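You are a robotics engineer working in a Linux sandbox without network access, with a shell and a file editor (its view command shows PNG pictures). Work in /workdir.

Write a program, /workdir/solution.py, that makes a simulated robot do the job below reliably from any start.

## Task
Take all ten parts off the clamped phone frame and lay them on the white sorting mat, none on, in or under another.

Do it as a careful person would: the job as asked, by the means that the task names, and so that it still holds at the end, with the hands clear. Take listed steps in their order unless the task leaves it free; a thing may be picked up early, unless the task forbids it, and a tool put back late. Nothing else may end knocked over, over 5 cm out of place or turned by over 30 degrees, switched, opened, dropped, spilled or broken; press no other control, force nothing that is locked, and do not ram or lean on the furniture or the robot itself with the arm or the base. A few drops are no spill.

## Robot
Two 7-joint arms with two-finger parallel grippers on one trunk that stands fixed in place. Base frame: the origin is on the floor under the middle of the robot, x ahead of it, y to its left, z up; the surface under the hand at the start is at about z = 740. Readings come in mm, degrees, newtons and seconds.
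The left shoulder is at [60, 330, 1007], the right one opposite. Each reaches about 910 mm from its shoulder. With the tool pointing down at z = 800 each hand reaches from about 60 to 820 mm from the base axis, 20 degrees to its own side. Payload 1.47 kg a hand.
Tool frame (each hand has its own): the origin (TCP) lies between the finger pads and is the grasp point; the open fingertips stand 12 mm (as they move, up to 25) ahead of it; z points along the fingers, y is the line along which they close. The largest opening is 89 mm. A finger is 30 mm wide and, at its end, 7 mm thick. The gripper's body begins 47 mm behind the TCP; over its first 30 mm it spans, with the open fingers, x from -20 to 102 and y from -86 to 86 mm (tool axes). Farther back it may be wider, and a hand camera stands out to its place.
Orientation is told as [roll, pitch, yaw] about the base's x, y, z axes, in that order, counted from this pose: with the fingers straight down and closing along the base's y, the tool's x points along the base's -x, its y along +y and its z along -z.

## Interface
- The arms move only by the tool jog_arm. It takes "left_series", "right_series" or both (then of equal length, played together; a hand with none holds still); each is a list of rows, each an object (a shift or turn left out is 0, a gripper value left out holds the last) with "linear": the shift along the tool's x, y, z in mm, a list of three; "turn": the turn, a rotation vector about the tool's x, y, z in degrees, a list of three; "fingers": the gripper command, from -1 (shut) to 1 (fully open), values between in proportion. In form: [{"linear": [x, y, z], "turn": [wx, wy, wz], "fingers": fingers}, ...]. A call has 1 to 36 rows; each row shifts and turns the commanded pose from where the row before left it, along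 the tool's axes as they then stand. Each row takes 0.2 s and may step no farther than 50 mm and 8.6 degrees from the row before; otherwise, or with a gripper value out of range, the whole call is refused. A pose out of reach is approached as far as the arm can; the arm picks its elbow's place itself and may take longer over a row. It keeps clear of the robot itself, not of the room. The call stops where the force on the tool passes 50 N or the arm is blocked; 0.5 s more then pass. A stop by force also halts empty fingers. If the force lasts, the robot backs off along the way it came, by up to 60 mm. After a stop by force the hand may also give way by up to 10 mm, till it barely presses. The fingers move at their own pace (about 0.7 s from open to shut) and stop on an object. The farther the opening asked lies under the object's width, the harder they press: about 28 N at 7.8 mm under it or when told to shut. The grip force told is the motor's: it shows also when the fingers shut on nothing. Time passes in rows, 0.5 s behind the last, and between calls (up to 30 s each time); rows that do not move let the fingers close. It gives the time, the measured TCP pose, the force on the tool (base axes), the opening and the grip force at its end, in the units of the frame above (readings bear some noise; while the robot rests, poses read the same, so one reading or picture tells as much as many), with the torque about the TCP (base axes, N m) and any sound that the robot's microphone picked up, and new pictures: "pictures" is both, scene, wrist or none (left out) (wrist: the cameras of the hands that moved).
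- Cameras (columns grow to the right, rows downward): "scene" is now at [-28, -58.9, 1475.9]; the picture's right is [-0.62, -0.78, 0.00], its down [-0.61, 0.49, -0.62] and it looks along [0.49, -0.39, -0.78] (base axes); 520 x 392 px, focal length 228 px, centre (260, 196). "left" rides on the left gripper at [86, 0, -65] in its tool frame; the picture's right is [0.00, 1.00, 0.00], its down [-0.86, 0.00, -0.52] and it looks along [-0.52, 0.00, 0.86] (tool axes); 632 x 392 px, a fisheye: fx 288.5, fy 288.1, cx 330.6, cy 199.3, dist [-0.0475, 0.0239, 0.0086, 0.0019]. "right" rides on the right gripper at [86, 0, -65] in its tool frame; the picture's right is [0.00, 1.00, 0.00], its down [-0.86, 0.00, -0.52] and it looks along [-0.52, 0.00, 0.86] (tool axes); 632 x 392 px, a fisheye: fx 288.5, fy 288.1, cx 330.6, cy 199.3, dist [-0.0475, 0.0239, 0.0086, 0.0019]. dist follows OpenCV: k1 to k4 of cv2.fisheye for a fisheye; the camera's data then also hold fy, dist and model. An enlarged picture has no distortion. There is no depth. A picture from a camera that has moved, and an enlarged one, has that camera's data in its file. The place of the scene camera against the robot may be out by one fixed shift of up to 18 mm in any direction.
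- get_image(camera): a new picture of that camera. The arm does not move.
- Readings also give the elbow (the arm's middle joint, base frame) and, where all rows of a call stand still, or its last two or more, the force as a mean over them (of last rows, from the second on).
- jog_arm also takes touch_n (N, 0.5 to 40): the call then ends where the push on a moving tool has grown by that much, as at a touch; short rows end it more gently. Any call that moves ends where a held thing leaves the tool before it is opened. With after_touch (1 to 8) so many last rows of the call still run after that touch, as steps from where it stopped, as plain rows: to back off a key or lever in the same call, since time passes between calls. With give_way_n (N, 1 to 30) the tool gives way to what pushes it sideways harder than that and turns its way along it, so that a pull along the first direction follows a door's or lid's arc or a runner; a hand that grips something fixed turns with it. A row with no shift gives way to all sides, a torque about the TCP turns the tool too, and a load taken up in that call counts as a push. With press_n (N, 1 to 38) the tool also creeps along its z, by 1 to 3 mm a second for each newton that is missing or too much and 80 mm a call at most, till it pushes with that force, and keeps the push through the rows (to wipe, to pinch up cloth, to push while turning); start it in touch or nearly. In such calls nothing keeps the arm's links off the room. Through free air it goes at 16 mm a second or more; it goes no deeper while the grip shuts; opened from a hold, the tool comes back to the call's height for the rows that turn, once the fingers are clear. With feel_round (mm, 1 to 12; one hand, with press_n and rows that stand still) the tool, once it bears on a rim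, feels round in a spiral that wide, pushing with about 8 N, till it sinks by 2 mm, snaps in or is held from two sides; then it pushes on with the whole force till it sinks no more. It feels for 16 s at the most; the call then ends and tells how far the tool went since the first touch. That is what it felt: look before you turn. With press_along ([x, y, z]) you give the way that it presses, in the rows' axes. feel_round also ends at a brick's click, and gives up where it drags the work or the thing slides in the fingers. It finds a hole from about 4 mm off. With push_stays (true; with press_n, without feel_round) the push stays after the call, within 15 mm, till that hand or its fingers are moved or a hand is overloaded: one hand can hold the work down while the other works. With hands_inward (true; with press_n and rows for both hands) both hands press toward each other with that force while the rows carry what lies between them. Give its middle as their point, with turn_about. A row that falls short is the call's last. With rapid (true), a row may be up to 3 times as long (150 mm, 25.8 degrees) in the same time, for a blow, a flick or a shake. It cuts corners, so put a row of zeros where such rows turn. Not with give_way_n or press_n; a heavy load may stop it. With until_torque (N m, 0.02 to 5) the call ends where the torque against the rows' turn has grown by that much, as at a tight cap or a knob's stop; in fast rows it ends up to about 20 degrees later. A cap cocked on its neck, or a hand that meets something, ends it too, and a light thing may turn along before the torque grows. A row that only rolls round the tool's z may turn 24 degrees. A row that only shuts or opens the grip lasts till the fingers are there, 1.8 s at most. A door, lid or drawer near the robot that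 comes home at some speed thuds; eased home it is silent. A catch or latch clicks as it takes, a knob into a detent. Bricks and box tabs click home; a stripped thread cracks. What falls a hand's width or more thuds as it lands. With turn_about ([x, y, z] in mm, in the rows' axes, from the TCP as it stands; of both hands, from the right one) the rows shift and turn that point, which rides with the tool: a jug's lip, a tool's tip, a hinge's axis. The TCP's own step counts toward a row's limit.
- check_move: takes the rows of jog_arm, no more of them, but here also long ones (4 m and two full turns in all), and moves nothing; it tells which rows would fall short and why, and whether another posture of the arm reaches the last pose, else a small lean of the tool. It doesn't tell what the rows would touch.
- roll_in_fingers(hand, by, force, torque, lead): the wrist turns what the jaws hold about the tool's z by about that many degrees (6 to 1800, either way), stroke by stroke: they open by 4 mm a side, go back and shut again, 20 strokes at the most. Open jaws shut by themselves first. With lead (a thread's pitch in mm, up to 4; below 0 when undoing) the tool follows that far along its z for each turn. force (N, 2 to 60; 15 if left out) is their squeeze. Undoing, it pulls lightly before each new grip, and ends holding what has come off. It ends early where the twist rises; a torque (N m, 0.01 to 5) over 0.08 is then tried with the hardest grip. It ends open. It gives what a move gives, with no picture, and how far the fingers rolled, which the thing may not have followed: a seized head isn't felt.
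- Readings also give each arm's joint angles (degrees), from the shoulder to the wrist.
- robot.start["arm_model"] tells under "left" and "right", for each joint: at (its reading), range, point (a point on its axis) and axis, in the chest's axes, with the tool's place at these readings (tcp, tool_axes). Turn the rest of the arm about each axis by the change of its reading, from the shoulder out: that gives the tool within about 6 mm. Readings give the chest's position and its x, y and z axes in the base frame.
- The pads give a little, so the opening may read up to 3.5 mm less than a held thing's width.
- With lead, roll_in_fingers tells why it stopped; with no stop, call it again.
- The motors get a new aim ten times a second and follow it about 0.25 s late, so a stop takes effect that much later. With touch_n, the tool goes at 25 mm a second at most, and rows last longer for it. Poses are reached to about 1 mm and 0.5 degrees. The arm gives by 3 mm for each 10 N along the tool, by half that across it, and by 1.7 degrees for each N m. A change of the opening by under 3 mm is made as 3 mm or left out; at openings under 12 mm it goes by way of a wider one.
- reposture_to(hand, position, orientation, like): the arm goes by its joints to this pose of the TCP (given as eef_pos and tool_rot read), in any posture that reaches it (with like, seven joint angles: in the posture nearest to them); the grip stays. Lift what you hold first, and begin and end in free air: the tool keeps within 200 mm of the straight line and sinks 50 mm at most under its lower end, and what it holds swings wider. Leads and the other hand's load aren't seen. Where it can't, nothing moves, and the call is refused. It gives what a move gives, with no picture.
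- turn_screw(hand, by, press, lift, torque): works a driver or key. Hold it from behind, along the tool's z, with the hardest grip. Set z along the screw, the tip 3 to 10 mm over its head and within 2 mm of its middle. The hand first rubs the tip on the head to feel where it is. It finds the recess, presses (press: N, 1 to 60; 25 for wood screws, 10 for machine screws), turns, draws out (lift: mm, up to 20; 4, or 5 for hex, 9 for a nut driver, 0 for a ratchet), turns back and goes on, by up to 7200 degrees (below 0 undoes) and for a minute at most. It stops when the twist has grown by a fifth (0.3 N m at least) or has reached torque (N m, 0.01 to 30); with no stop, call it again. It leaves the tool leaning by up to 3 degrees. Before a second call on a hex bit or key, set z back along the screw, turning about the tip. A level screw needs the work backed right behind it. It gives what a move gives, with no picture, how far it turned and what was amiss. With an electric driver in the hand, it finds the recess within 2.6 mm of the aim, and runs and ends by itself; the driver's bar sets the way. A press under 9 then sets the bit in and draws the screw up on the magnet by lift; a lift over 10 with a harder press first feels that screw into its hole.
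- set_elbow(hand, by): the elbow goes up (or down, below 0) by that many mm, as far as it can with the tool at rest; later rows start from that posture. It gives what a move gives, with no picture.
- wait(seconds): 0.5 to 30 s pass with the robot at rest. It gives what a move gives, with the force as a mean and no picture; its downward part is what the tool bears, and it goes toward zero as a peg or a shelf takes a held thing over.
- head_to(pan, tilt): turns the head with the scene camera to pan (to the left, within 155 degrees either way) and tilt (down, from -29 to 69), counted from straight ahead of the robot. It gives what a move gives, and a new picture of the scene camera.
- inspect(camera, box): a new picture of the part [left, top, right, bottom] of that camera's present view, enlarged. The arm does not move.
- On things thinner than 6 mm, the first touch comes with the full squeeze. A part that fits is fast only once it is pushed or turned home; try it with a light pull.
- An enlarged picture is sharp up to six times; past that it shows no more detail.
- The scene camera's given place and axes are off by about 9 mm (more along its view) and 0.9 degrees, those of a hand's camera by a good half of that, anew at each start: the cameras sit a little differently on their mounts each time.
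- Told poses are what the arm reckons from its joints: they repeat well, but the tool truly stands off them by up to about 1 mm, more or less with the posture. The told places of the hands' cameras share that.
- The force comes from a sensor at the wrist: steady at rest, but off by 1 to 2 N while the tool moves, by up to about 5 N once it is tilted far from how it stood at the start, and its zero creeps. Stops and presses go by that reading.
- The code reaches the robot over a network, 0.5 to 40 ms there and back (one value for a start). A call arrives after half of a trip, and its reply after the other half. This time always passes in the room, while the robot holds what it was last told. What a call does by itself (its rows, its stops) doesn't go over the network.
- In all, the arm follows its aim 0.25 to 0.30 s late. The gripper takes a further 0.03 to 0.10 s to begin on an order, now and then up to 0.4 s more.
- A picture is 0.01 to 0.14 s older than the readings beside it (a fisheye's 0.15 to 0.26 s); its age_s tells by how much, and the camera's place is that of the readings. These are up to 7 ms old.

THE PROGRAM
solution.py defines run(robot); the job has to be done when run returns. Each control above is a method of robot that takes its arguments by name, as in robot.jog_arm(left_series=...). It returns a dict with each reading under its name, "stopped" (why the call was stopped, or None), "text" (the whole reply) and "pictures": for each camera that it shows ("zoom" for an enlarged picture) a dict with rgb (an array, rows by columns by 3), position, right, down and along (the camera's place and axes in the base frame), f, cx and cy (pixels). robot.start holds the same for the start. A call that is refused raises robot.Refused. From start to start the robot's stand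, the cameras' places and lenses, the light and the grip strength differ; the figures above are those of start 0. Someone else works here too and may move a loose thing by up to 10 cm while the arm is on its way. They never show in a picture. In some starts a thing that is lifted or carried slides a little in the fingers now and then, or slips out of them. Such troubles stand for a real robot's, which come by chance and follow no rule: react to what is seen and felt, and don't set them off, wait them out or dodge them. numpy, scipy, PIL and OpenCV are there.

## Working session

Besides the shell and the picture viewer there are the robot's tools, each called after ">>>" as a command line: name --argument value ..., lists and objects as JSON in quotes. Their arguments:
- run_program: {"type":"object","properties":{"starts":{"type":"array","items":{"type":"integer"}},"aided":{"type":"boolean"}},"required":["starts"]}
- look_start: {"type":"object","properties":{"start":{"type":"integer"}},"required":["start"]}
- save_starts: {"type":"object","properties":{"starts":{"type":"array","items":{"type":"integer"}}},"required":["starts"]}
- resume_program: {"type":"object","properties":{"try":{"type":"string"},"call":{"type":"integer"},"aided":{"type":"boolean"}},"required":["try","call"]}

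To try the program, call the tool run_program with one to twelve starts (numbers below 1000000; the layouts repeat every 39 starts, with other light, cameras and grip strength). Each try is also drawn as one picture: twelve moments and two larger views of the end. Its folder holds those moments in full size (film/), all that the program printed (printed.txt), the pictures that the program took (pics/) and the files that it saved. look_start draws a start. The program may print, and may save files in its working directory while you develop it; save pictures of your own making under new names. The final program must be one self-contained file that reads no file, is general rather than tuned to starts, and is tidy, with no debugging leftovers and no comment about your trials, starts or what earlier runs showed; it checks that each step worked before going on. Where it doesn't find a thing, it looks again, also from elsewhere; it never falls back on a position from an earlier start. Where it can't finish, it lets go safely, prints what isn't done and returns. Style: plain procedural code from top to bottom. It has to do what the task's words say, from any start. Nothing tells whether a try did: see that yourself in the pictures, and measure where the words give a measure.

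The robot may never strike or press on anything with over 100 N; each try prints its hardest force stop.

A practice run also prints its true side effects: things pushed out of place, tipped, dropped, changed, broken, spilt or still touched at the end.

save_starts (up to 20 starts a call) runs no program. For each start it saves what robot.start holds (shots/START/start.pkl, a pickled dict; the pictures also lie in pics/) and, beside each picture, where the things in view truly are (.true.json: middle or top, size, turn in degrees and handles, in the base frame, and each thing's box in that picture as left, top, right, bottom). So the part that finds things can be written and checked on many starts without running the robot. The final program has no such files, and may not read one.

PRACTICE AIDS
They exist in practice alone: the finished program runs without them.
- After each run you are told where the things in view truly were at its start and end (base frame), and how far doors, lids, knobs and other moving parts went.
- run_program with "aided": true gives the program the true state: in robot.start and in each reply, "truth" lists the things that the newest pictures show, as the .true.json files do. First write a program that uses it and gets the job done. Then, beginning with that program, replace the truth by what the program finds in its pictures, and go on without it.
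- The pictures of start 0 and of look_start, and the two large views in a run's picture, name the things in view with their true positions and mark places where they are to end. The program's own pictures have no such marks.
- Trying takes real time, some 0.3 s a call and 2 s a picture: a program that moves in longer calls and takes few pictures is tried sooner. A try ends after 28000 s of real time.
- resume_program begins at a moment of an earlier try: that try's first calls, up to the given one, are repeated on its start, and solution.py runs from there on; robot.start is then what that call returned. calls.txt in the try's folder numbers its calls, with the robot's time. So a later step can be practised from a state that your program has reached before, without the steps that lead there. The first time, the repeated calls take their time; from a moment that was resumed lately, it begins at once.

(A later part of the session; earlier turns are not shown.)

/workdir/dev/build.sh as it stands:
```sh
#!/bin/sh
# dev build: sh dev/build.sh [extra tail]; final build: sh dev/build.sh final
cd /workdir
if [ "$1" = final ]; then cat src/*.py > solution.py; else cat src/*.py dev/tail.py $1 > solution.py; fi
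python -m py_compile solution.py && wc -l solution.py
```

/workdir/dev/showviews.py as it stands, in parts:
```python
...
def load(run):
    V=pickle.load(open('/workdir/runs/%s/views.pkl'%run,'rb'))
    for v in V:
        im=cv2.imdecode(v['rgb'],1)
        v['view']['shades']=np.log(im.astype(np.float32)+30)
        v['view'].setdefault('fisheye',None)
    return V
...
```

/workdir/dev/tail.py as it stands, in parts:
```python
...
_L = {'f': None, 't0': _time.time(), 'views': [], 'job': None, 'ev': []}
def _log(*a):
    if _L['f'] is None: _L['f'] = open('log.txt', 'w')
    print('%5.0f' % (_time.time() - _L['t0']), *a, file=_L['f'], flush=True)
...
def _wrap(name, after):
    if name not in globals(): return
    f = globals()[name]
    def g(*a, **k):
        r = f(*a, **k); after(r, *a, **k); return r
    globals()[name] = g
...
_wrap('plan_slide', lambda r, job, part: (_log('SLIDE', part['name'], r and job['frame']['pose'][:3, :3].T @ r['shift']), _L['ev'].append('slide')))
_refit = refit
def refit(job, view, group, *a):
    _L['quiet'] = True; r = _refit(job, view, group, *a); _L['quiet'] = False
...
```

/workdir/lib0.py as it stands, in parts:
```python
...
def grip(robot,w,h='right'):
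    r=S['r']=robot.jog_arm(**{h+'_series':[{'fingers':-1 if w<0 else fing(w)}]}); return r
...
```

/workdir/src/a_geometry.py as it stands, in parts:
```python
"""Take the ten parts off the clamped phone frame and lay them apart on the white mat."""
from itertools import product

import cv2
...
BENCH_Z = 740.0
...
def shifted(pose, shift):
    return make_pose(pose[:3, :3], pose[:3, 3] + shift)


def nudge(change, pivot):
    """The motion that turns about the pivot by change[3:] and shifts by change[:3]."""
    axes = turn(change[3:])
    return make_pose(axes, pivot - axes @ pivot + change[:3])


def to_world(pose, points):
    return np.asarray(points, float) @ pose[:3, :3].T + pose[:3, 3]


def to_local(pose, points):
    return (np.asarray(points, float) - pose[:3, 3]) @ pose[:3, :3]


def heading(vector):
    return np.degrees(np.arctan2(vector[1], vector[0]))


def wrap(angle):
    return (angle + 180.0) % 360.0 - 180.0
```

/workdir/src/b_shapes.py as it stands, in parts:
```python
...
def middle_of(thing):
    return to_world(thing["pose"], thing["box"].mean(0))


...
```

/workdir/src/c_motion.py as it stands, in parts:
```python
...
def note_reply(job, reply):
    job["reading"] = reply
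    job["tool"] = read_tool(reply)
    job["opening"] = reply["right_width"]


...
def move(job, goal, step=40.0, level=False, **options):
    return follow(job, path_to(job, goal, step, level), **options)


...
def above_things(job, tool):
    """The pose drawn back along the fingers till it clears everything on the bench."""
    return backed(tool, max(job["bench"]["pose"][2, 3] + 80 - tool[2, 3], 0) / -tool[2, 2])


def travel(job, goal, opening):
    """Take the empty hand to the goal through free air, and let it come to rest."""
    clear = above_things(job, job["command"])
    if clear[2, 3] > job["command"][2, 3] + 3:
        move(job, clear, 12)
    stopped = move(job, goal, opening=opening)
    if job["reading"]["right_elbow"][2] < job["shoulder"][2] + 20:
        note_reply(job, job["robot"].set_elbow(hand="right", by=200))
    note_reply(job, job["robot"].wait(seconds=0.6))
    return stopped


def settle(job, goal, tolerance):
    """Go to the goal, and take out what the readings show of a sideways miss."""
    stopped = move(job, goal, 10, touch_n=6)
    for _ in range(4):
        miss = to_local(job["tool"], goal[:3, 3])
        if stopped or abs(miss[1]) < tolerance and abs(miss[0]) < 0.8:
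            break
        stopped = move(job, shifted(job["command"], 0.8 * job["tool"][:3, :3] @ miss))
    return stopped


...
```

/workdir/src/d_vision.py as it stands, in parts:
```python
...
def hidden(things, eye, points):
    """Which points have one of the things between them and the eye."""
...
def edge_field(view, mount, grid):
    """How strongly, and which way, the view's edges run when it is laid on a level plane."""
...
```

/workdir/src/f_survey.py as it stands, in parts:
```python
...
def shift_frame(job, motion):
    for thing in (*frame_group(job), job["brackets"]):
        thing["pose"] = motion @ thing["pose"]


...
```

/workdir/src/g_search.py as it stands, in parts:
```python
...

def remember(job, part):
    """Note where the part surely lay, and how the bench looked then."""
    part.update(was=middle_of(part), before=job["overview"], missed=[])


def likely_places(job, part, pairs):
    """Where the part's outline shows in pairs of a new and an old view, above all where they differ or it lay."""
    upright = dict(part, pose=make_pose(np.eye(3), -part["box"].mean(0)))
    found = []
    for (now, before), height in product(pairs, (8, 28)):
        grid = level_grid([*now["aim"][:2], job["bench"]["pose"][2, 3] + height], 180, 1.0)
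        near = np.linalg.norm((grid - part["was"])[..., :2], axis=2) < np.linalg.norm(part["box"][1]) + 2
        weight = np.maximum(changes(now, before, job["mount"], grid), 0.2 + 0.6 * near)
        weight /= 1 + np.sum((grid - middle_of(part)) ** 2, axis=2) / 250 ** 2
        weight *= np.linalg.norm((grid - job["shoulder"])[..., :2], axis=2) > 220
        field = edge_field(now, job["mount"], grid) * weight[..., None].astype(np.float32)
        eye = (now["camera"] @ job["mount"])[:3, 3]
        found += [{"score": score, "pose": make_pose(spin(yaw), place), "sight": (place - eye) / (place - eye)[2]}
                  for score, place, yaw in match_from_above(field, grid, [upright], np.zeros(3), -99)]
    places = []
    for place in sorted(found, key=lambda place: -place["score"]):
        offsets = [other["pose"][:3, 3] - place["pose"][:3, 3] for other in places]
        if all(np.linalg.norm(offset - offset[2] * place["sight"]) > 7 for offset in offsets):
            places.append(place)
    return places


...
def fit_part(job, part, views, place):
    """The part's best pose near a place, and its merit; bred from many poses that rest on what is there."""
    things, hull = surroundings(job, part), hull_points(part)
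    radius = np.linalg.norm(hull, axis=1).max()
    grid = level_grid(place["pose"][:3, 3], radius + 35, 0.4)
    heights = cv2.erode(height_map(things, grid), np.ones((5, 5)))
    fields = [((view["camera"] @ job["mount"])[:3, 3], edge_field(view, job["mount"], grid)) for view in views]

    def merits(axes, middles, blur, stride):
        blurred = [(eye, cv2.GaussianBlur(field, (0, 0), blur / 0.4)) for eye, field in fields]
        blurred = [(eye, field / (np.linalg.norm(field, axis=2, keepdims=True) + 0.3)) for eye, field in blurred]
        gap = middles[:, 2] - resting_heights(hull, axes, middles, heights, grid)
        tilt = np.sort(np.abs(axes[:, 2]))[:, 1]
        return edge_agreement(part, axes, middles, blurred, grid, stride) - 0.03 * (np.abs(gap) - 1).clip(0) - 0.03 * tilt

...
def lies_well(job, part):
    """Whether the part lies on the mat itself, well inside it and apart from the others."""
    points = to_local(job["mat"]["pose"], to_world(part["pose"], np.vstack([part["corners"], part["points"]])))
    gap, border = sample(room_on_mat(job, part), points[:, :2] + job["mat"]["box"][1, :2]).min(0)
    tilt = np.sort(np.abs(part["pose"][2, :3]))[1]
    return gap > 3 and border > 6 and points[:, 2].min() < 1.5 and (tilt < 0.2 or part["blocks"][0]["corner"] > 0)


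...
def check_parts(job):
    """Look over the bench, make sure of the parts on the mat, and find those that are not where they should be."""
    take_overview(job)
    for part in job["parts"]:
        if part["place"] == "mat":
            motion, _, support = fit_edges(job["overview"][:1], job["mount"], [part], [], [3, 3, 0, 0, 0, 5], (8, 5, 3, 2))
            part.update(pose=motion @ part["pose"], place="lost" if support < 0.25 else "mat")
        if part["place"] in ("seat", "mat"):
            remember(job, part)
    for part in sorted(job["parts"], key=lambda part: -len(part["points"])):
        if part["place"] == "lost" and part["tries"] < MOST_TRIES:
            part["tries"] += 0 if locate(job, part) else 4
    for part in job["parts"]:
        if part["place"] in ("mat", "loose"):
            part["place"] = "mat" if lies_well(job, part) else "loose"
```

```bash
cd /workdir; for d in runs/029_* runs/035_* runs/027_*; do echo -n "$(basename $d) "; grep " jog " $d/log.txt | head -1 | sed -e 's/.* q \(\[[^]]*\]\) el \([0-9]*\)\(.*\)/\1 \2/' | tr '\n' ' '; python - $d <<'E'
import sys,re,numpy as np
Q=np.array([[int(x) for x in m.split()] for m in re.findall(r' q \[([^\]]*)\]',open(sys.argv[1]+'/log.txt').read())])
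print('q1',Q[:,0].min(),Q[:,0].max(),'q2',Q[:,1].min(),Q[:,1].max(),'q3',Q[:,2].min(),Q[:,2].max(),'q5',Q[:,4].min(),Q[:,4].max(),'q6',Q[:,5].min(),Q[:,5].max(),'q7',Q[:,6].min(),Q[:,6].max())
E
done
```

```text
029_start40 [ 47  50 -38  57  29  82 -12] 1165 q1 -14 84 q2 26 72 q3 -58 33 q5 -19 42 q6 15 82 q7 -120 87
029_start41 [ 55  47 -42  67  32  70 -15] 1180 q1 -31 76 q2 32 84 q3 -62 47 q5 -39 44 q6 7 79 q7 -101 103
029_start42 [ 58  42 -38  69  25  76 -13] 1195 q1 -9 86 q2 26 70 q3 -57 18 q5 -24 43 q6 15 79 q7 -116 80
029_start43 [ 56  52 -41  56  33  74 -13] 1156 q1 -18 76 q2 36 75 q3 -59 43 q5 -40 45 q6 -3 76 q7 -99 94
029_start44 [-29  -4  32 126   3  57  -2] 1302 q1 -55 103 q2 -15 60 q3 -110 37 q5 -24 62 q6 8 84 q7 -122 90
029_start45 [ 53  33 -20  81  13  60  -7] 1225 q1 -34 70 q2 28 79 q3 -35 54 q5 -54 25 q6 14 71 q7 -104 101
029_start46 [ 59  45 -42  70  31  68 -15] 1187 q1 46 64 q2 39 60 q3 -50 -24 q5 19 43 q6 55 81 q7 -101 74
029_start47 [-14   2  21 120  -1  58   0] 1298 q1 -37 46 q2 1 51 q3 -57 34 q5 -26 43 q6 13 75 q7 -110 94
029_start48 [ 60  44 -28  65  21  68 -10] 1183 q1 -22 72 q2 38 78 q3 -41 48 q5 -56 36 q6 13 73 q7 -95 103
029_start49 [-12 -20  24 140   9  58  -8] 1298 q1 -57 29 q2 -21 35 q3 -43 44 q5 -29 54 q6 10 68 q7 -120 94
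035_start50 [ 65  52 -64  69  46  84 -22] 1167 q1 -21 88 q2 30 78 q3 -73 22 q5 -4 63 q6 17 89 q7 -131 63
035_start51 [ 50  52 -41  55  34  74 -13] 1153 q1 -23 76 q2 34 77 q3 -57 46 q5 -45 43 q6 12 80 q7 -101 106
035_start52 [ 56  46 -41  65  29  79 -14] 1183 q1 -6 87 q2 26 70 q3 -58 17 q5 -23 43 q6 15 80 q7 -116 80
035_start53 [ 59  48 -41  68  35  59 -16] 1174 q1 -30 67 q2 39 83 q3 -50 53 q5 -55 46 q6 -1 76 q7 -102 98
035_start54 [-28   0  31 122   0  58   0] 1299 q1 -54 107 q2 -13 61 q3 -112 36 q5 -23 62 q6 8 85 q7 -122 91
035_start55 [ 57  49 -36  58  27  81 -12] 1168 q1 -29 83 q2 32 75 q3 -57 46 q5 -33 43 q6 9 81 q7 -114 87
035_start56 [ 61  40 -39  77  27  64 -14] 1206 q1 -26 78 q2 31 80 q3 -52 53 q5 -61 39 q6 17 77 q7 -97 107
035_start57 [-19   6  30 116  -3  59   2] 1293 q1 -43 47 q2 1 51 q3 -57 42 q5 -29 42 q6 12 82 q7 -110 95
035_start58 [46 35 -4 80  2 50 -2] 1217 q1 -24 61 q2 35 80 q3 -19 52 q5 -53 16 q6 12 74 q7 -85 109
035_start60 [ 175  -61 -105   63  -58   91   24] 1135 q1 133 176 q2 -94 -46 q3 -143 -82 q5 -102 -48 q6 30 105 q7 -84 124
035_start61 [ 54  47 -41  65  31  70 -14] 1176 q1 -39 76 q2 32 82 q3 -57 57 q5 -46 42 q6 4 78 q7 -104 95
035_start62 [ 58  43 -40  69  27  77 -13] 1193 q1 3 89 q2 24 70 q3 -58 7 q5 0 43 q6 13 80 q7 -119 74
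027_start8 [-33   9  47 115  -8  59   6] 1290 q1 -74 -4 q2 2 54 q3 -4 60 q5 -40 24 q6 12 72 q7 -106 97
027_start9 [47 44 -5 61  4 67 -2] 1180 q1 -23 62 q2 40 73 q3 -20 46 q5 -48 18 q6 14 76 q7 -86 110
```

```bash
cd /workdir; head -8 runs/035_start60/calls.txt; cat > solution.py <<'E'
import numpy as np
def run(robot):
    r = robot.wait(seconds=0.5)
    q = np.array(r['right_joint angles']); print(q, r['right_eef_pos'], r['right_tool_rot'], r['right_elbow'])
    like = q * [1, -1, 1, 1, 1, 1, 1]
    like[[0, 2]] = (like[[0, 2]] + 360) % 360 - 180
    try:
        r = robot.reposture_to(hand='right', position=r['right_eef_pos'], orientation=r['right_tool_rot'], like=like.tolist())
        print(r['t'], r['right_joint angles'], r['right_eef_pos'], r['right_tool_rot'], r['right_elbow'], r['stopped'], r['text'][:200])
    except robot.Refused as e:
        print('refused', e)
E
```

```text
1 3.2 s jog_arm
2 8.4 s jog_arm
3 9.6 s wait
4 9.6 s inspect
5 21.4 s jog_arm
6 22.5 s wait
7 22.6 s inspect
8 29.8 s jog_arm
```

>>> resume_program --try "035_start60" --call 3 --aided true

```text
start 60: the program ran to its end; ended at 16 s after 2 calls; force stops 0; side effects: none; picture: runs/036_start60/film.png
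truly, at the start (base frame, mm): white sorting mat top [823.0, -238.0, 740.0], turned 135.0 degrees; blue charging board middle [583.0, 34.0, 764.0], turned -45.0 degrees; vibration motor middle [559.0, 10.0, 764.0], turned -45.0 degrees; green main board middle [647.0, -40.0, 764.0], turned -45.0 degrees; earpiece middle [669.0, -62.0, 764.0], turned -45.0 degrees; small camera module middle [654.0, -77.0, 765.0], turned -45.0 degrees; large camera module middle [684.0, -47.0, 765.0], turned -45.0 degrees; black pouch battery middle [610.0, -3.0, 764.0], turned -45.0 degrees; orange ribbon connector middle [609.0, -12.0, 768.0], turned -45.0 degrees; loudspeaker module middle [589.0, 40.0, 768.0], turned -45.0 degrees; antenna cover middle [659.0, -28.0, 768.0], turned -45.0 degrees; clamped phone frame middle [622.0, -15.0, 755.0], turned -45.0 degrees; blue work board middle [618.0, -18.0, 743.0], turned -45.0 degrees
truly, at the end (base frame, mm): white sorting mat top [823.0, -238.0, 740.0], turned 135.0 degrees; blue charging board middle [583.0, 34.0, 764.0], turned -45.0 degrees; vibration motor middle [559.0, 10.0, 764.0], turned -45.0 degrees; green main board middle [647.0, -40.0, 764.0], turned -45.0 degrees; earpiece middle [669.0, -62.0, 764.0], turned -45.0 degrees; small camera module middle [654.0, -77.0, 765.0], turned -45.0 degrees; large camera module middle [684.0, -47.0, 765.0], turned -45.0 degrees; black pouch battery middle [610.0, -3.0, 764.0], turned -45.0 degrees; orange ribbon connector middle [609.0, -12.0, 768.0], turned -45.0 degrees; loudspeaker module middle [589.0, 40.0, 768.0], turned -45.0 degrees; antenna cover middle [659.0, -28.0, 768.0], turned -45.0 degrees; clamped phone frame middle [622.0, -15.0, 755.0], turned -45.0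 degrees; blue work board middle [618.0, -18.0, 743.0], turned -45.0 degrees
[ 175.5  -61.1 -105.3   63.2  -57.5   90.8   24.1] [619.5, 4.7, 935.4] [-0.1, -0.1, -149.2] [325.7, -300.0, 1137.2]
15.6 [-3.7, 58.4, 70.1, 63.7, -53.2, 88.4, 22.8] [619.6, 5.0, 935.8] [0.0, 0.0, -149.0] [321.1, -296.9, 1144.9] None t: 15.6
left_eef_pos: [473.2, 522.9, 1045.1]
left_tool_rot: [0.0, 0.0, 50.1]
left_force: [0.0, 0.1, 0.1]
left_wrist_torque: [-0.02, 0.0, 0.0]
left_width: 88.9
left_grip_force: 0.0
left_joint angles: [
```

```bash
cd /workdir; ls runs/036_start60/film | tr '\n' ' '; python - <<'E'
import cv2
im=cv2.imread('/workdir/runs/036_start60/film.png'); cv2.imwrite('/workdir/v/a.png',im[:600])
E
```

```text
00_0s.png 01_0s.png 02_8s.png 03_8s.png 04_8s.png 05_8s.png 06_16s.png 07_16s.png 08_16s.png 09_16s.png 10_16s.png 11_16s.png 
```

View /workdir/v/a.png

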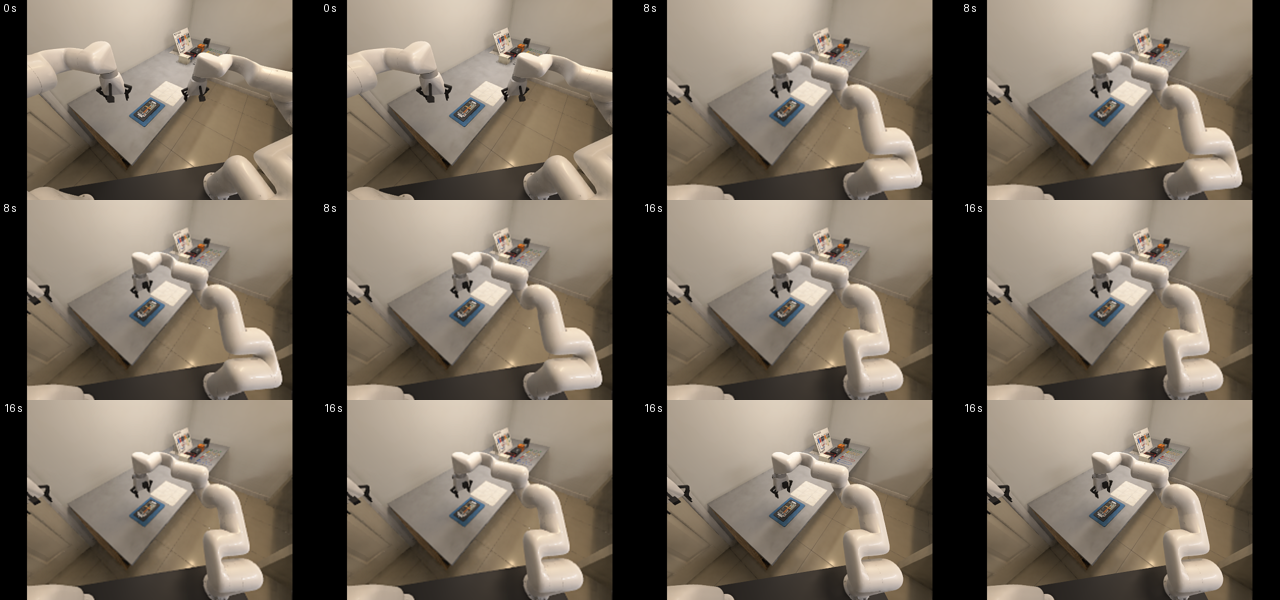

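```bash
cd /workdir; python - <<'E'
p='src/c_motion.py'; s=open(p).read()
old=s[s.index("def travel("):s.index("def settle(")]
new='''def unwind_shoulder(job):
    """Swap to the arm's mirrored posture, in which the first joint is half a turn farther from its stop."""
    reading = job["reading"]
    like = wrap(np.multiply(reading["right_joint angles"], [1, -1, 1, 1, 1, 1, 1]) + [180, 0, 180, 0, 0, 0, 0])
    with suppress(job["robot"].Refused):
        note_reply(job, job["robot"].reposture_to(hand="right", position=reading["right_eef_pos"],
                                                  orientation=reading["right_tool_rot"], like=like.tolist()))
        job["command"] = job["tool"]


def travel(job, goal, opening):
    """Take the empty hand to the goal through free air, and let it come to rest in an easy posture."""
    clear = above_things(job, job["command"])
    if clear[2, 3] > job["command"][2, 3] + 3:
        move(job, clear, 12)
    move(job, goal, opening=opening)
    if abs(job["reading"]["right_joint angles"][0]) > 135 and job["tool"][2, 3] > BENCH_Z + 150:
        unwind_shoulder(job)
    if job["reading"]["right_elbow"][2] < job["shoulder"][2] + 20:
        note_reply(job, job["robot"].set_elbow(hand="right", by=200))
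    note_reply(job, job["robot"].wait(seconds=0.6))


'''
s=s.replace(old,new); open(p,'w').write(s)
p='src/a_geometry.py'; s=open(p).read()
s=s.replace("from itertools import product\n","from contextlib import suppress\nfrom itertools import product\n"); open(p,'w').write(s)
p='dev/tail.py'; s=open(p).read()
s=s.replace("_refit = refit\n","_wrap('unwind_shoulder', lambda r, job: (_log('UNWIND', job['reading']['right_joint angles']), _L['ev'].append('unwind')))\n_refit = refit\n"); open(p,'w').write(s)
E
grep -n "travel(" src/*.py; python -m pyflakes --version 2>&1 | head -1
python - <<'E'
import ast,glob,re,collections
src=''.join(open(f).read() for f in sorted(glob.glob('/workdir/src/*.py')))
t=ast.parse(src)
names=collections.Counter(n.id for n in ast.walk(t) if isinstance(n,ast.Name) and isinstance(n.ctx,ast.Load))
defs=[n.name for n in t.body if isinstance(n,ast.FunctionDef)]+[x.id for n in t.body if isinstance(n,ast.Assign) for x in ast.walk(n.targets[0]) if isinstance(x,ast.Name)]+[a.asname or a.name for n in t.body if isinstance(n,(ast.Import,ast.ImportFrom)) for a in n.names]
print('unused globals',[d for d in defs if not names[d]])
for f in t.body:
    if isinstance(f,ast.FunctionDef):
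        st={n.id for n in ast.walk(f) if isinstance(n,ast.Name) and isinstance(n.ctx,ast.Store)}|{a.arg for a in f.args.args}
        ld={n.id for n in ast.walk(f) if isinstance(n,ast.Name) and isinstance(n.ctx,ast.Load)}
        if st-ld-{'_'}: print(f.name,st-ld)
print('long lines',sum(len(l)>125 for l in src.split('\n')), max(len(l) for l in src.split('\n')))
E
sh dev/build.sh
```

```text
src/c_motion.py:132:def travel(job, goal, opening):
src/f_survey.py:32:    travel(job, min(poses, key=lambda pose: max(arm_strain(job, pose[:3, :3], pose[:3, 3])[0], 0.4)), FULL_OPENING)
src/h_work.py:11:    travel(job, above_things(job, backed(part["pose"] @ grip["hold"], 30)), grip["width"] + 20)
src/h_work.py:103:        travel(job, above_things(job, slide["tool"]), 0)
python3.13: No module named pyflakes
unused globals ['run']
long lines 1 126
1391 solution.py
```

```bash
cd /workdir; cat > dev/x_move.py <<'E'


# ---- dev: falsify what the program believes, as if things had been moved while the arm was on its way
_transfer = transfer
def transfer(job, part, grip):
    n = job['n'] = job.get('n', 0) + 1
    P = job['frame']['pose']; A = P[:3, :3]
    if n == 2:
        shift_frame(job, nudge([*(A @ [-50, 60, 0]), 0, 0, 15], P[:3, 3])); job['lookouts'][1] = to_world(job['frame']['pose'], [0, 0, 20]); _log('MOVED frame')
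    if n == 5:
        m = nudge([*(A @ [-10, 80, 0]), 0, 0, 10], job['mat']['pose'][:3, 3])
        for t in [job['mat']] + [p for p in job['parts'] if p['place'] == 'mat']: t['pose'] = m @ t['pose']
        grip['spot'] = m @ grip['spot']; job['lookouts'][0] = job['mat']['pose'][:3, 3]; _log('MOVED mat')
    if n == 9:
        p = job['parts'][2]; p['pose'] = shifted(p['pose'], A @ [-40, 70, 0]); p['was'] = middle_of(p); _log('MOVED', p['name'])
    _transfer(job, part, grip)
E
sh dev/build.sh dev/x_move.py
```

```text
1407 solution.py
```

>>> run_program --starts '[60,54]' --aided true

```text
start 60: the program ran to its end; ended at 927 s after 516 calls; force stops 0; side effects: none; picture: runs/037_start60/film.png
truly, at the start (base frame, mm): white sorting mat top [823.0, -238.0, 740.0], turned 135.0 degrees; blue charging board middle [583.0, 34.0, 764.0], turned -45.0 degrees; vibration motor middle [559.0, 10.0, 764.0], turned -45.0 degrees; green main board middle [647.0, -40.0, 764.0], turned -45.0 degrees; earpiece middle [669.0, -62.0, 764.0], turned -45.0 degrees; small camera module middle [654.0, -77.0, 765.0], turned -45.0 degrees; large camera module middle [684.0, -47.0, 765.0], turned -45.0 degrees; black pouch battery middle [610.0, -3.0, 764.0], turned -45.0 degrees; orange ribbon connector middle [609.0, -12.0, 768.0], turned -45.0 degrees; loudspeaker module middle [589.0, 40.0, 768.0], turned -45.0 degrees; antenna cover middle [659.0, -28.0, 768.0], turned -45.0 degrees; clamped phone frame middle [622.0, -15.0, 755.0], turned -45.0 degrees; blue work board middle [618.0, -18.0, 743.0], turned -45.0 degrees
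truly, at the end (base frame, mm): white sorting mat top [823.0, -238.0, 740.0], turned 135.0 degrees; blue charging board middle [811.0, -112.0, 741.0], turned -45.0 degrees; vibration motor middle [812.0, -360.0, 742.0], turned -135.0 degrees; green main board middle [839.0, -282.0, 743.0], turned -90.0 degrees; earpiece middle [744.0, -247.0, 742.0], turned -45.0 degrees; small camera module middle [738.0, -287.0, 743.0], turned -45.0 degrees; large camera module middle [817.0, -253.0, 744.0], turned -45.0 degrees; black pouch battery middle [784.0, -196.0, 743.0], turned -45.0 degrees; orange ribbon connector middle [816.0, -310.0, 742.0], turned -45.0 degrees; loudspeaker module middle [778.0, -327.0, 742.0], turned -135.0 degrees; antenna cover middle [725.0, -267.0, 742.0], turned -45.0 degrees; clamped phone frame middle [620.0, -16.0, 755.0], turned -44.0 degrees; blue work board middle [618.0, -18.0, 743.0], turned -45.0 degrees
All ten parts lie apart on the mat.
TRUE 10 seen; off: []
unwind aim_at:ribbo carry:batte locate:batte+ locate:ribbo+ locate:anten+ locate:louds+ locate:anten+ take_hold:anten locate:anten+ 780s

start 54: the program ran to its end; ended at 1025 s after 576 calls; force stops 0; side effects: none; picture: runs/037_start54/film.png
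truly, at the start (base frame, mm): white sorting mat top [464.0, -600.0, 740.0], turned 90.0 degrees; blue charging board middle [486.0, -238.0, 764.0], turned -90.0 degrees; vibration motor middle [452.0, -238.0, 764.0], turned -90.0 degrees; green main board middle [479.0, -336.0, 764.0], turned -90.0 degrees; earpiece middle [479.0, -367.0, 764.0], turned -90.0 degrees; small camera module middle [458.0, -367.0, 765.0], turned -90.0 degrees; large camera module middle [501.0, -367.0, 765.0], turned -90.0 degrees; black pouch battery middle [479.0, -283.0, 764.0], turned -90.0 degrees; orange ribbon connector middle [472.0, -289.0, 768.0], turned -90.0 degrees; loudspeaker module middle [495.0, -238.0, 768.0], turned -90.0 degrees; antenna cover middle [496.0, -336.0, 768.0], turned -90.0 degrees; clamped phone frame middle [479.0, -300.0, 755.0], turned -90.0 degrees; blue work board middle [474.0, -300.0, 743.0], turned -90.0 degrees
truly, at the end (base frame, mm): white sorting mat top [464.0, -600.0, 740.0], turned 90.0 degrees; blue charging board middle [464.0, -576.0, 741.0], turned -90.0 degrees; vibration motor middle [464.0, -663.0, 742.0], turned -90.0 degrees; green main board middle [535.0, -567.0, 741.0], turned -90.0 degrees; earpiece middle [367.0, -575.0, 742.0], turned 180.0 degrees; small camera module middle [408.0, -709.0, 744.0], turned -89.0 degrees; large camera module middle [456.0, -623.0, 744.0], turned 180.0 degrees; black pouch battery middle [536.0, -639.0, 743.0], turned 0.0 degrees; orange ribbon connector middle [511.0, -703.0, 742.0], turned 180.0 degrees; loudspeaker module middle [368.0, -694.0, 742.0], turned 180.0 degrees; antenna cover middle [416.0, -687.0, 742.0], turned 90.0 degrees; clamped phone frame middle [478.0, -300.0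, 755.0], turned -90.0 degrees; blue work board middle [474.0, -300.0, 743.0], turned -90.0 degrees
All ten parts lie apart on the mat.
TRUE 10 seen; off: []
aim_at:ribbo locate:ribbo+ locate:anten+ locate:louds+ locate:anten+ take_hold:anten locate:anten+ take_hold:anten locate:anten+ take_hold:anten locate:anten+ 850s
```

```bash
cd /workdir; for s in 60 54; do echo == $s; n=$(grep -n "MOVED mat" runs/037_start$s/log.txt | cut -d: -f1); tail -n +$((n-1)) runs/037_start$s/log.txt | grep "MOVED\|PLAN\|FIT\|False\|STATE" | sed -e 's/ m-*[0-9.]* ov.* tcp/ tcp/' -e 's/ up \[.*\] yaw/ yaw/' -e 's/:mat/:M/g' -e 's/:seat/:s/g' | cut -c1-125; done; python - <<'E'
import cv2,numpy as np
ims=[cv2.imread('/workdir/runs/037_start%d/film.png'%s)[600:,640:] for s in (60,54)]
cv2.imwrite('/workdir/v/a.png',np.hstack(ims))
E
```

```text
== 60
  192 PLAN battery seat tcp [-22.76   0.    48.82] spot [268.34  -8.67   0.  ]
  192 MOVED mat
  210   carry battery False
  248   FIT battery score 0.51 merit 0.37+0.12 at [162.1  36.2   6.2] yaw -53 v 32
  272   FIT ribbon connector score 0.28 merit 0.29+0.00 at [346.7 -74.8   1.2] yaw 179 v 35
  293   FIT antenna cover score 0.44 merit 0.32+0.00 at [ 251.5 -105.3    1.6] yaw -1 v 38
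  307   FIT loudspeaker score 0.34 merit 0.33+0.00 at [ 330.6 -114.3    1.7] yaw -91 v 41
  307   STATE loud:M ribb:M ante:M batt:loose main:s char:s vibr:s larg:s smal:s earp:s
  308 PLAN battery loose tcp [163.74  35.98  28.79] spot [244.01 -16.93   0.  ]
  330   STATE loud:M ribb:M ante:M batt:M main:s char:s vibr:s larg:s smal:s earp:s
  333 PLAN main board seat tcp [36.    0.95 48.46] spot [194.67 -96.06   0.17]
  362   STATE loud:M ribb:M ante:M batt:M main:M char:s vibr:s larg:s smal:s earp:s
  367 PLAN vibration motor seat tcp [-62.   -22.52  50.54] spot [ 378.27 -114.71    0.14]
  392   STATE loud:M ribb:M ante:M batt:M main:M char:s vibr:M larg:s smal:s earp:s
  396 PLAN large camera seat tcp [67.   24.91 53.02] spot [307.48 -33.86   0.  ]
  396 MOVED antenna cover
  437   FIT antenna cover score 0.22 merit 0.03+0.00 at [231.5 -34.4   6.9] yaw -0 v 56
  449   FIT antenna cover score 0.16 merit -0.03+0.09 at [120.2 -26.9  26.2] yaw 112 v 59
  460   FIT antenna cover score 0.14 merit -0.05+0.06 at [106.5 -20.8  24.7] yaw -88 v 62
  472   FIT antenna cover score 0.14 merit -0.04+0.00 at [229.2 -12.3   6.1] yaw 86 v 65
  512   FIT antenna cover score 0.35 merit 0.03+0.00 at [230.5 -33.8   6.4] yaw 173 v 71
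  524   FIT antenna cover score 0.34 merit 0.13+0.00 at [195.6 -79.    3.8] yaw 178 v 74
  535   FIT antenna cover score 0.30 merit 0.13+0.00 at [194.8 -78.8   3.6] yaw 179 v 77
  547   FIT antenna cover score 0.28 merit 0.03+0.00 at [ 198.9 -108.3    5.2] yaw -91 v 80
  558   FIT antenna cover score 0.28 merit 0.01+0.00 at [249.7 -33.3   4.6] yaw 179 v 83
  570   FIT antenna cover score 0.27 merit 0.05+0.00 at [ 198.1 -108.9    4.3] yaw -92 v 86
  582   FIT antenna cover score 0.27 merit 0.04+0.00 at [229.7   0.2   7.1] yaw 89 v 89
  594   FIT antenna cover score 0.23 merit 0.03+0.00 at [230.6 -33.3   6.2] yaw 172 v 92
  594   STATE loud:M ribb:M ante:loose batt:M main:loose char:s vibr:M larg:M smal:s earp:s
  595 PLAN antenna cover loose tcp [197.25 -77.86  28.55] spot [ 250.45 -104.47    4.71]
  604   take_hold antenna cover False
  631   FIT antenna cover score 0.30 merit 0.04+0.12 at [ 200.4 -100.2    5.5] yaw -89 v 98
  642   FIT antenna cover score 0.27 merit 0.10+0.10 at [195.5 -71.7   3.5] yaw 1 v 101
  654   FIT antenna cover score 0.24 merit 0.13+0.10 at [195.5 -70.6   3.3] yaw 1 v 104
  654   STATE loud:M ribb:M ante:loose batt:M main:loose char:s vibr:M larg:M smal:s earp:s
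  659 PLAN small camera seat tcp [ 77.04 -21.    49.36] spot [ 274.2  -113.13    0.  ]
  689   STATE loud:M ribb:M ante:loose batt:M main:loose char:s vibr:M larg:M smal:M earp:s
  694 PLAN earpiece seat tcp [60.    0.   47.94] spot [250.94 -80.41   0.  ]
  720   STATE loud:M ribb:M ante:loose batt:M main:loose char:s vibr:M larg:M smal:M earp:M
  722 PLAN charging board seat tcp [-60.72   7.48  52.72] spot [204.7   63.97   0.22]
  750   STATE loud:M ribb:M ante:loose batt:M main:loose char:M vibr:M larg:M smal:M earp:M
  752 PLAN antenna cover loose tcp [195.29 -62.85  29.99] spot [355.7 -26.5   4.1]
  779   STATE loud:M ribb:M ante:M batt:M main:M char:M vibr:M larg:M smal:M earp:M
== 54
  196 PLAN battery seat tcp [-22.76  -0.    48.82] spot [340.21  56.08   0.  ]
  196 MOVED mat
  259   FIT ribbon connector score 0.26 merit 0.28+0.00 at [404.   31.    0.5] yaw -91 v 32
  280   FIT antenna cover score 0.40 merit 0.32+0.00 at [386.9 -63.9   1.6] yaw 180 v 35
  295   FIT loudspeaker score 0.35 merit 0.32+0.00 at [ 394.3 -111.7    1.9] yaw -90 v 38
  295   STATE loud:M ribb:M ante:M batt:loose main:s char:s vibr:s larg:s smal:s earp:s
  296 PLAN battery loose tcp [316.39 142.65  21.91] spot [340.06  56.34   0.  ]
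  319   STATE loud:M ribb:M ante:M batt:M main:s char:s vibr:s larg:s smal:s earp:s
  322 PLAN main board seat tcp [36.    3.75 49.36] spot [323.76 -87.59   0.49]
  351   STATE loud:M ribb:M ante:M batt:M main:M char:s vibr:s larg:s smal:s earp:s
  357 PLAN vibration motor seat tcp [-62.   -19.55  49.83] spot [364.1  -14.34   0.09]
  382   STATE loud:M ribb:M ante:M batt:M main:M char:s vibr:M larg:s smal:s earp:s
  385 PLAN large camera seat tcp [67.   22.   49.24] spot [323.92 -22.66   0.  ]
  385 MOVED antenna cover
  427   FIT antenna cover score 0.16 merit -0.01+0.06 at [330.9 -17.5   6.8] yaw 180 v 53
  439   FIT antenna cover score 0.14 merit -0.05+0.06 at [317.2 -17.2   9. ] yaw 1 v 56
  450   FIT antenna cover score 0.13 merit 0.02+0.00 at [332.4  10.9   0.3] yaw -90 v 59
  461   FIT antenna cover score 0.13 merit 0.01+0.00 at [359.1  13.7   1. ] yaw 90 v 62
  501   FIT antenna cover score 0.33 merit 0.12+0.00 at [325.1 -69.2   4.3] yaw -0 v 68
  512   FIT antenna cover score 0.32 merit 0.06+0.00 at [357.   46.2   6.3] yaw 89 v 71
  523   FIT antenna cover score 0.27 merit 0.03+0.00 at [324.5  43.3   5.7] yaw 3 v 74
  535   FIT antenna cover score 0.26 merit 0.04+0.00 at [324.9 -95.4   4.7] yaw 180 v 77
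  547   FIT antenna cover score 0.26 merit 0.06+0.00 at [329.  -97.9   4.4] yaw -90 v 80
  558   FIT antenna cover score 0.16 merit 0.04+0.00 at [332.2  10.7   0.7] yaw -90 v 83
  569   FIT antenna cover score 0.16 merit -0.02+0.06 at [330.7 -17.9   6.9] yaw 178 v 86
  581   FIT antenna cover score 0.14 merit 0.01+0.00 at [324.9  43.3   5.4] yaw 179 v 89
  581   STATE loud:M ribb:M ante:loose batt:M main:loose char:s vibr:M larg:M smal:s earp:s
  582 PLAN antenna cover loose tcp [330.59 -69.36  28.68] spot [387.9  -62.3    4.29]
  593   take_hold antenna cover False
  618   FIT antenna cover score 0.29 merit 0.05+0.12 at [332.4 -92.3   4.3] yaw -84 v 95
  630   FIT antenna cover score 0.29 merit -0.02+0.11 at [327.2 -81.7   3.7] yaw -174 v 98
  642   FIT antenna cover score 0.28 merit 0.12+0.10 at [324.4 -64.    4. ] yaw -174 v 101
  654   FIT antenna cover score 0.21 merit -0.01+0.09 at [326.8 -31.2   8.8] yaw 92 v 104
  654   STATE loud:M ribb:M ante:loose batt:M main:loose char:s vibr:M larg:M smal:s earp:s
  655 PLAN antenna cover loose tcp [324.   -56.62  27.5 ] spot [388.12 -62.37   4.39]
  663   take_hold antenna cover False
  692   FIT antenna cover score 0.32 merit 0.13+0.11 at [335.8 -62.5   3.4] yaw 10 v 110
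  693   STATE loud:M ribb:M ante:loose batt:M main:loose char:s vibr:M larg:M smal:s earp:s
  697 PLAN small camera seat tcp [ 77.04 -21.    49.36] spot [403.97 -70.34   0.  ]
  725   STATE loud:M ribb:M ante:loose batt:M main:loose char:s vibr:M larg:M smal:M earp:s
  729 PLAN earpiece seat tcp [60.   -0.   47.94] spot [ 275.96 -110.25    0.  ]
  754   STATE loud:M ribb:M ante:loose batt:M main:loose char:s vibr:M larg:M smal:M earp:M
  756 PLAN charging board seat tcp [-60.73  -1.63  52.38] spot [275.99 -14.31   0.21]
  785   STATE loud:M ribb:M ante:loose batt:M main:loose char:M vibr:M larg:M smal:M earp:M
  786 PLAN antenna cover loose tcp [337.3  -60.86  28.61] spot [267.7   73.83   4.1 ]
  794   take_hold antenna cover False
  820   FIT antenna cover score 0.32 merit 0.12+0.12 at [334.2 -56.5   2.3] yaw 12 v 125
  820   STATE loud:M ribb:M ante:loose batt:M main:loose char:M vibr:M larg:M smal:M earp:M
  821 PLAN antenna cover loose tcp [330.16 -56.34  29.62] spot [267.71  73.82   4.1 ]
  849   STATE loud:M ribb:M ante:M batt:M main:M char:M vibr:M larg:M smal:M earp:M
```

```bash
cd /workdir; cat dev/showviews.py dev/t_loc.py; grep -n "colour" src/*.py | cut -c1-140; nproc; ls runs/*/fits.pkl | wc -l
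```

```text
import sys; sys.path.insert(0,'/workdir/dev')
from env import *
def load(run):
    V=pickle.load(open('/workdir/runs/%s/views.pkl'%run,'rb'))
    for v in V:
        im=cv2.imdecode(v['rgb'],1)
        v['view']['shades']=np.log(im.astype(np.float32)+30)
        v['view'].setdefault('fisheye',None)
    return V
if __name__=='__main__':
    V=load(sys.argv[1]); idx=[int(a) for a in sys.argv[2:]]
    sheet([rgb(V[i]['view']) for i in idx],2,'/workdir/v/views.png')
    print([V[i]['view']['shades'].shape for i in idx])
import sys; sys.path.insert(0,'/workdir/dev')
import env
from showviews import *
ims=[]
for run in sys.argv[1:]:
  V=load(run); C=pickle.load(open('/workdir/runs/%s/cases.pkl'%run,'rb'))
  for c in C:
    job=dict(V[c['close'][0]]['job']); part=[p for p in job['parts'] if p['name']==c['name']][0]
    def ov(idx): return [dict(V[i]['view'],aim=a) for i,a in zip(idx,job['lookouts'])]
    part['before']=ov(c['before']); t=time.time(); T=np.array(c['truth']['centre'])
    places=likely_places(job,part,ov(c['after'])); t1=time.time()-t
    off=[np.linalg.norm((p['pose'][:3,3]+p['sight']*(T[2]+2-p['pose'][2,3])-T)[:2]) for p in places]
    print(c['name'],' '.join('%.2f/%.0f'%(p['score'],o) for p,o in zip(places[:5],off)),'%.1fs'%t1)
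    views=[V[i]['view'] for i in c['close']]; t=time.time()
    pose,sup,mer=fit_part(job,part,views,places[int(np.argmin(off))])
    q=dict(part,pose=pose)
    print('    err',middle_of(q)-T,'tilt %.1f/%d yaw %.1f/%d sup %.2f merit %.2f %.1fs'%(np.degrees(np.arccos(pose[2,2])),c['truth']['tilt'],heading(pose[:,0]),c['truth']['yaw'],sup,mer,time.time()-t))
    ims.append(cv2.resize(overlay(views[1],job['mount'],[q],1),(400,400),interpolation=cv2.INTER_AREA))
sheet(ims,4,'/workdir/v/a.png')
src/b_shapes.py:5:def block(x0, x1, y0, y1, z0, z1, colour, corner=0.0):
src/b_shapes.py:13:    return {"top": top, "bottom": bottom, "solid": z1 > z0, "colour": colour, "corner": corner,
src/b_shapes.py:18:def disc(x, y, radius, z0, z1, colour):
src/b_shapes.py:19:    return block(x - radius, x + radius, y - radius, y + radius, z0, z1, colour, radius)
2
34
```

```bash
cd /workdir; cp -r src /tmp/src_before_fresh; python - <<'E'
p='src/g_search.py'; s=open(p).read()
s=s.replace('''def remember(job, part):''','''def unexplained_edges(job, part, view, grid):
    """The view's edge field without the edges of the other parts that have been laid down or found."""
    eye = (view["camera"] @ job["mount"])[:3, 3]
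    step = grid[0, 1, 0] - grid[0, 0, 0]
    known = np.zeros((*grid.shape[:2], 2), np.float32)
    for other in job["parts"]:
        if other is not part and other["place"] in ("mat", "loose"):
            points = to_world(other["pose"], other["points"])
            rays = np.stack([points, points + other["directions"] @ other["pose"][:3, :3].T]) - eye
            cells = (eye + rays * (grid[0, 0, 2] - eye[2]) / rays[..., 2:] - grid[0, 0])[..., :2] / step
            starts, ends = cells[:, ~hidden([other], eye, points)]
            for cell, doubled in zip(starts.round().astype(int), 2 * np.radians(heading((ends - starts).T) + 90)):
                cv2.circle(known, cell.tolist(), round(1.6 / step), (np.cos(doubled), np.sin(doubled)), -1)
    field = edge_field(view, job["mount"], grid)
    return field - known * np.sum(field * known, axis=2, keepdims=True).clip(0)


def remember(job, part):''')
s=s.replace('''        field = edge_field(now, job["mount"], grid) * weight''','''        field = unexplained_edges(job, part, now, grid) * weight''')
s=s.replace('''[:3, 3], edge_field(view, job["mount"], grid)) for view in views]''','''[:3, 3], unexplained_edges(job, part, view, grid)) for view in views]''')
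s=s.replace('''        if part["place"] == "mat":
            motion, _, support''','''        if part["place"] == "mat" or part["place"] == "loose" and lies_well(job, part):
            motion, _, support''')
open(p,'w').write(s)
E
cat > dev/t_fresh.py <<'E'
import sys; sys.path.insert(0,'/workdir/dev')
from showviews import *
for run in sys.argv[1:]:
    F=pickle.load(open('/workdir/runs/%s/fits.pkl'%run,'rb'))
    if not F: continue
    V=load(run)
    for f in F:
        job=dict(V[f['views'][0]]['job']); part=[p for p in job['parts'] if p['name']==f['name']][0]
        pose,mer=fit_part(job,part,[V[i]['view'] for i in f['views']],f['place'])
        a,b=(to_local(job['frame']['pose'],middle_of(dict(part,pose=q))) for q in (f['pose'],pose))
        print(run,f['name'][:6].replace(' ','_'),f['views'][0],'%.2f %.2f'%(f['merit'],mer),'%.1f'%np.linalg.norm(a-b),a.round(),flush=True)
E
export OMP_NUM_THREADS=1; (python dev/t_fresh.py 037_start60 033_start43 033_start44 027_start8 027_start9 > v/fresh1.txt 2>&1 &  python dev/t_fresh.py 037_start54 033_start46 033_start48 035_start60 035_start61 029_start41 > v/fresh2.txt 2>&1; wait); cat v/fresh?.txt | wc -l; tail -n 2 v/fresh1.txt
```

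```text
140
027_start9 small_ 99 0.23 0.23 0.0 [ 71. -18.  26.]
027_start9 earpie 108 0.28 0.27 0.1 [128.   9.   8.]
```

```bash
cd /workdir; echo "old merit >= 0.09 and changed by >0.015 or moved >1 mm:"; cat v/fresh?.txt | awk '$4>=0.09 && ($4-$5>0.025 || $5-$4>0.025 || $6>1)'; cat v/fresh?.txt | awk '{o[int($4*20+20)]++; n[int($5*20+20)]++} END{for(k=18;k<30;k++) printf "%.2f old %d new %d\n",(k-20)/20,o[k],n[k]}'; echo; cat v/fresh?.txt | awk '$5>0.06 && $5<0.2'
```

```text
old merit >= 0.09 and changed by >0.015 or moved >1 mm:
037_start60 antenn 74 0.13 0.02 6.9 [196. -79.   4.]
037_start60 antenn 77 0.13 -0.03 7.2 [195. -79.   4.]
037_start60 antenn 101 0.10 0.06 1.9 [195. -72.   3.]
037_start60 antenn 104 0.13 0.07 0.5 [195. -71.   3.]
033_start43 vibrat 45 0.12 0.15 0.8 [-16. -43.  20.]
033_start43 earpie 84 0.19 0.13 0.8 [282. -66.   5.]
033_start44 ribbon 21 0.20 0.20 1.2 [ 51. -13.  29.]
033_start44 earpie 75 0.18 0.12 0.5 [191. -18.   6.]
027_start8 main_b 48 0.18 0.14 3.2 [111. -18.  16.]
037_start54 antenn 68 0.12 -0.01 3.8 [325. -69.   4.]
037_start54 antenn 101 0.12 0.06 2.6 [324. -64.   4.]
033_start46 large_ 69 0.25 0.19 0.0 [221. -99.   7.]
-0.10 old 0 new 2
-0.05 old 11 new 29
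0.00 old 28 new 17
0.05 old 14 new 13
0.10 old 15 new 10
0.15 old 12 new 10
0.20 old 18 new 19
0.25 old 25 new 23
0.30 old 15 new 15
0.35 old 2 new 2
0.40 old 0 new 0
0.45 old 0 new 0

037_start60 antenn 104 0.13 0.07 0.5 [195. -71.   3.]
033_start43 vibrat 39 0.16 0.16 0.2 [-17. -35.  26.]
033_start43 vibrat 45 0.12 0.15 0.8 [-16. -43.  20.]
033_start43 large_ 54 0.12 0.12 0.1 [336. -56.   4.]
033_start43 small_ 69 0.07 0.07 0.1 [273. -97.   3.]
033_start43 small_ 72 0.06 0.07 0.2 [ 26. -36.  27.]
033_start43 earpie 84 0.19 0.13 0.8 [282. -66.   5.]
033_start44 loudsp 12 0.19 0.19 0.2 [ 42. -14.  31.]
033_start44 small_ 63 0.16 0.14 0.7 [264. -33.   4.]
033_start44 earpie 75 0.18 0.12 0.5 [191. -18.   6.]
027_start8 loudsp 12 0.19 0.19 0.3 [137. -39.   7.]
027_start8 main_b 48 0.18 0.14 3.2 [111. -18.  16.]
027_start8 vibrat 57 0.18 0.18 0.1 [ -0. -24.  27.]
027_start8 large_ 66 0.11 0.11 0.0 [53. 22. 27.]
027_start8 small_ 84 0.11 0.10 0.5 [114. -23.  10.]
027_start9 large_ 81 0.10 0.09 0.3 [161.  -7.   5.]
027_start9 large_ 84 0.11 0.09 0.1 [161.  -7.   5.]
037_start54 antenn 110 0.13 0.12 0.4 [336. -63.   3.]
037_start54 antenn 125 0.12 0.13 0.2 [334. -57.   2.]
033_start46 vibrat 63 0.18 0.18 0.0 [317. -92.   2.]
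033_start46 large_ 69 0.25 0.19 0.0 [221. -99.   7.]
033_start48 loudsp 12 0.16 0.15 0.6 [12. -2. 32.]
033_start48 main_b 42 0.19 0.19 0.2 [63. -2. 30.]
033_start48 large_ 66 0.10 0.10 0.1 [194. -15.   7.]
033_start48 large_ 69 0.09 0.09 0.2 [192. -15.   7.]
033_start48 earpie 99 0.15 0.15 0.1 [146. -26.   2.]
035_start60 main_b 27 0.09 0.09 0.0 [36.  7. 23.]
```

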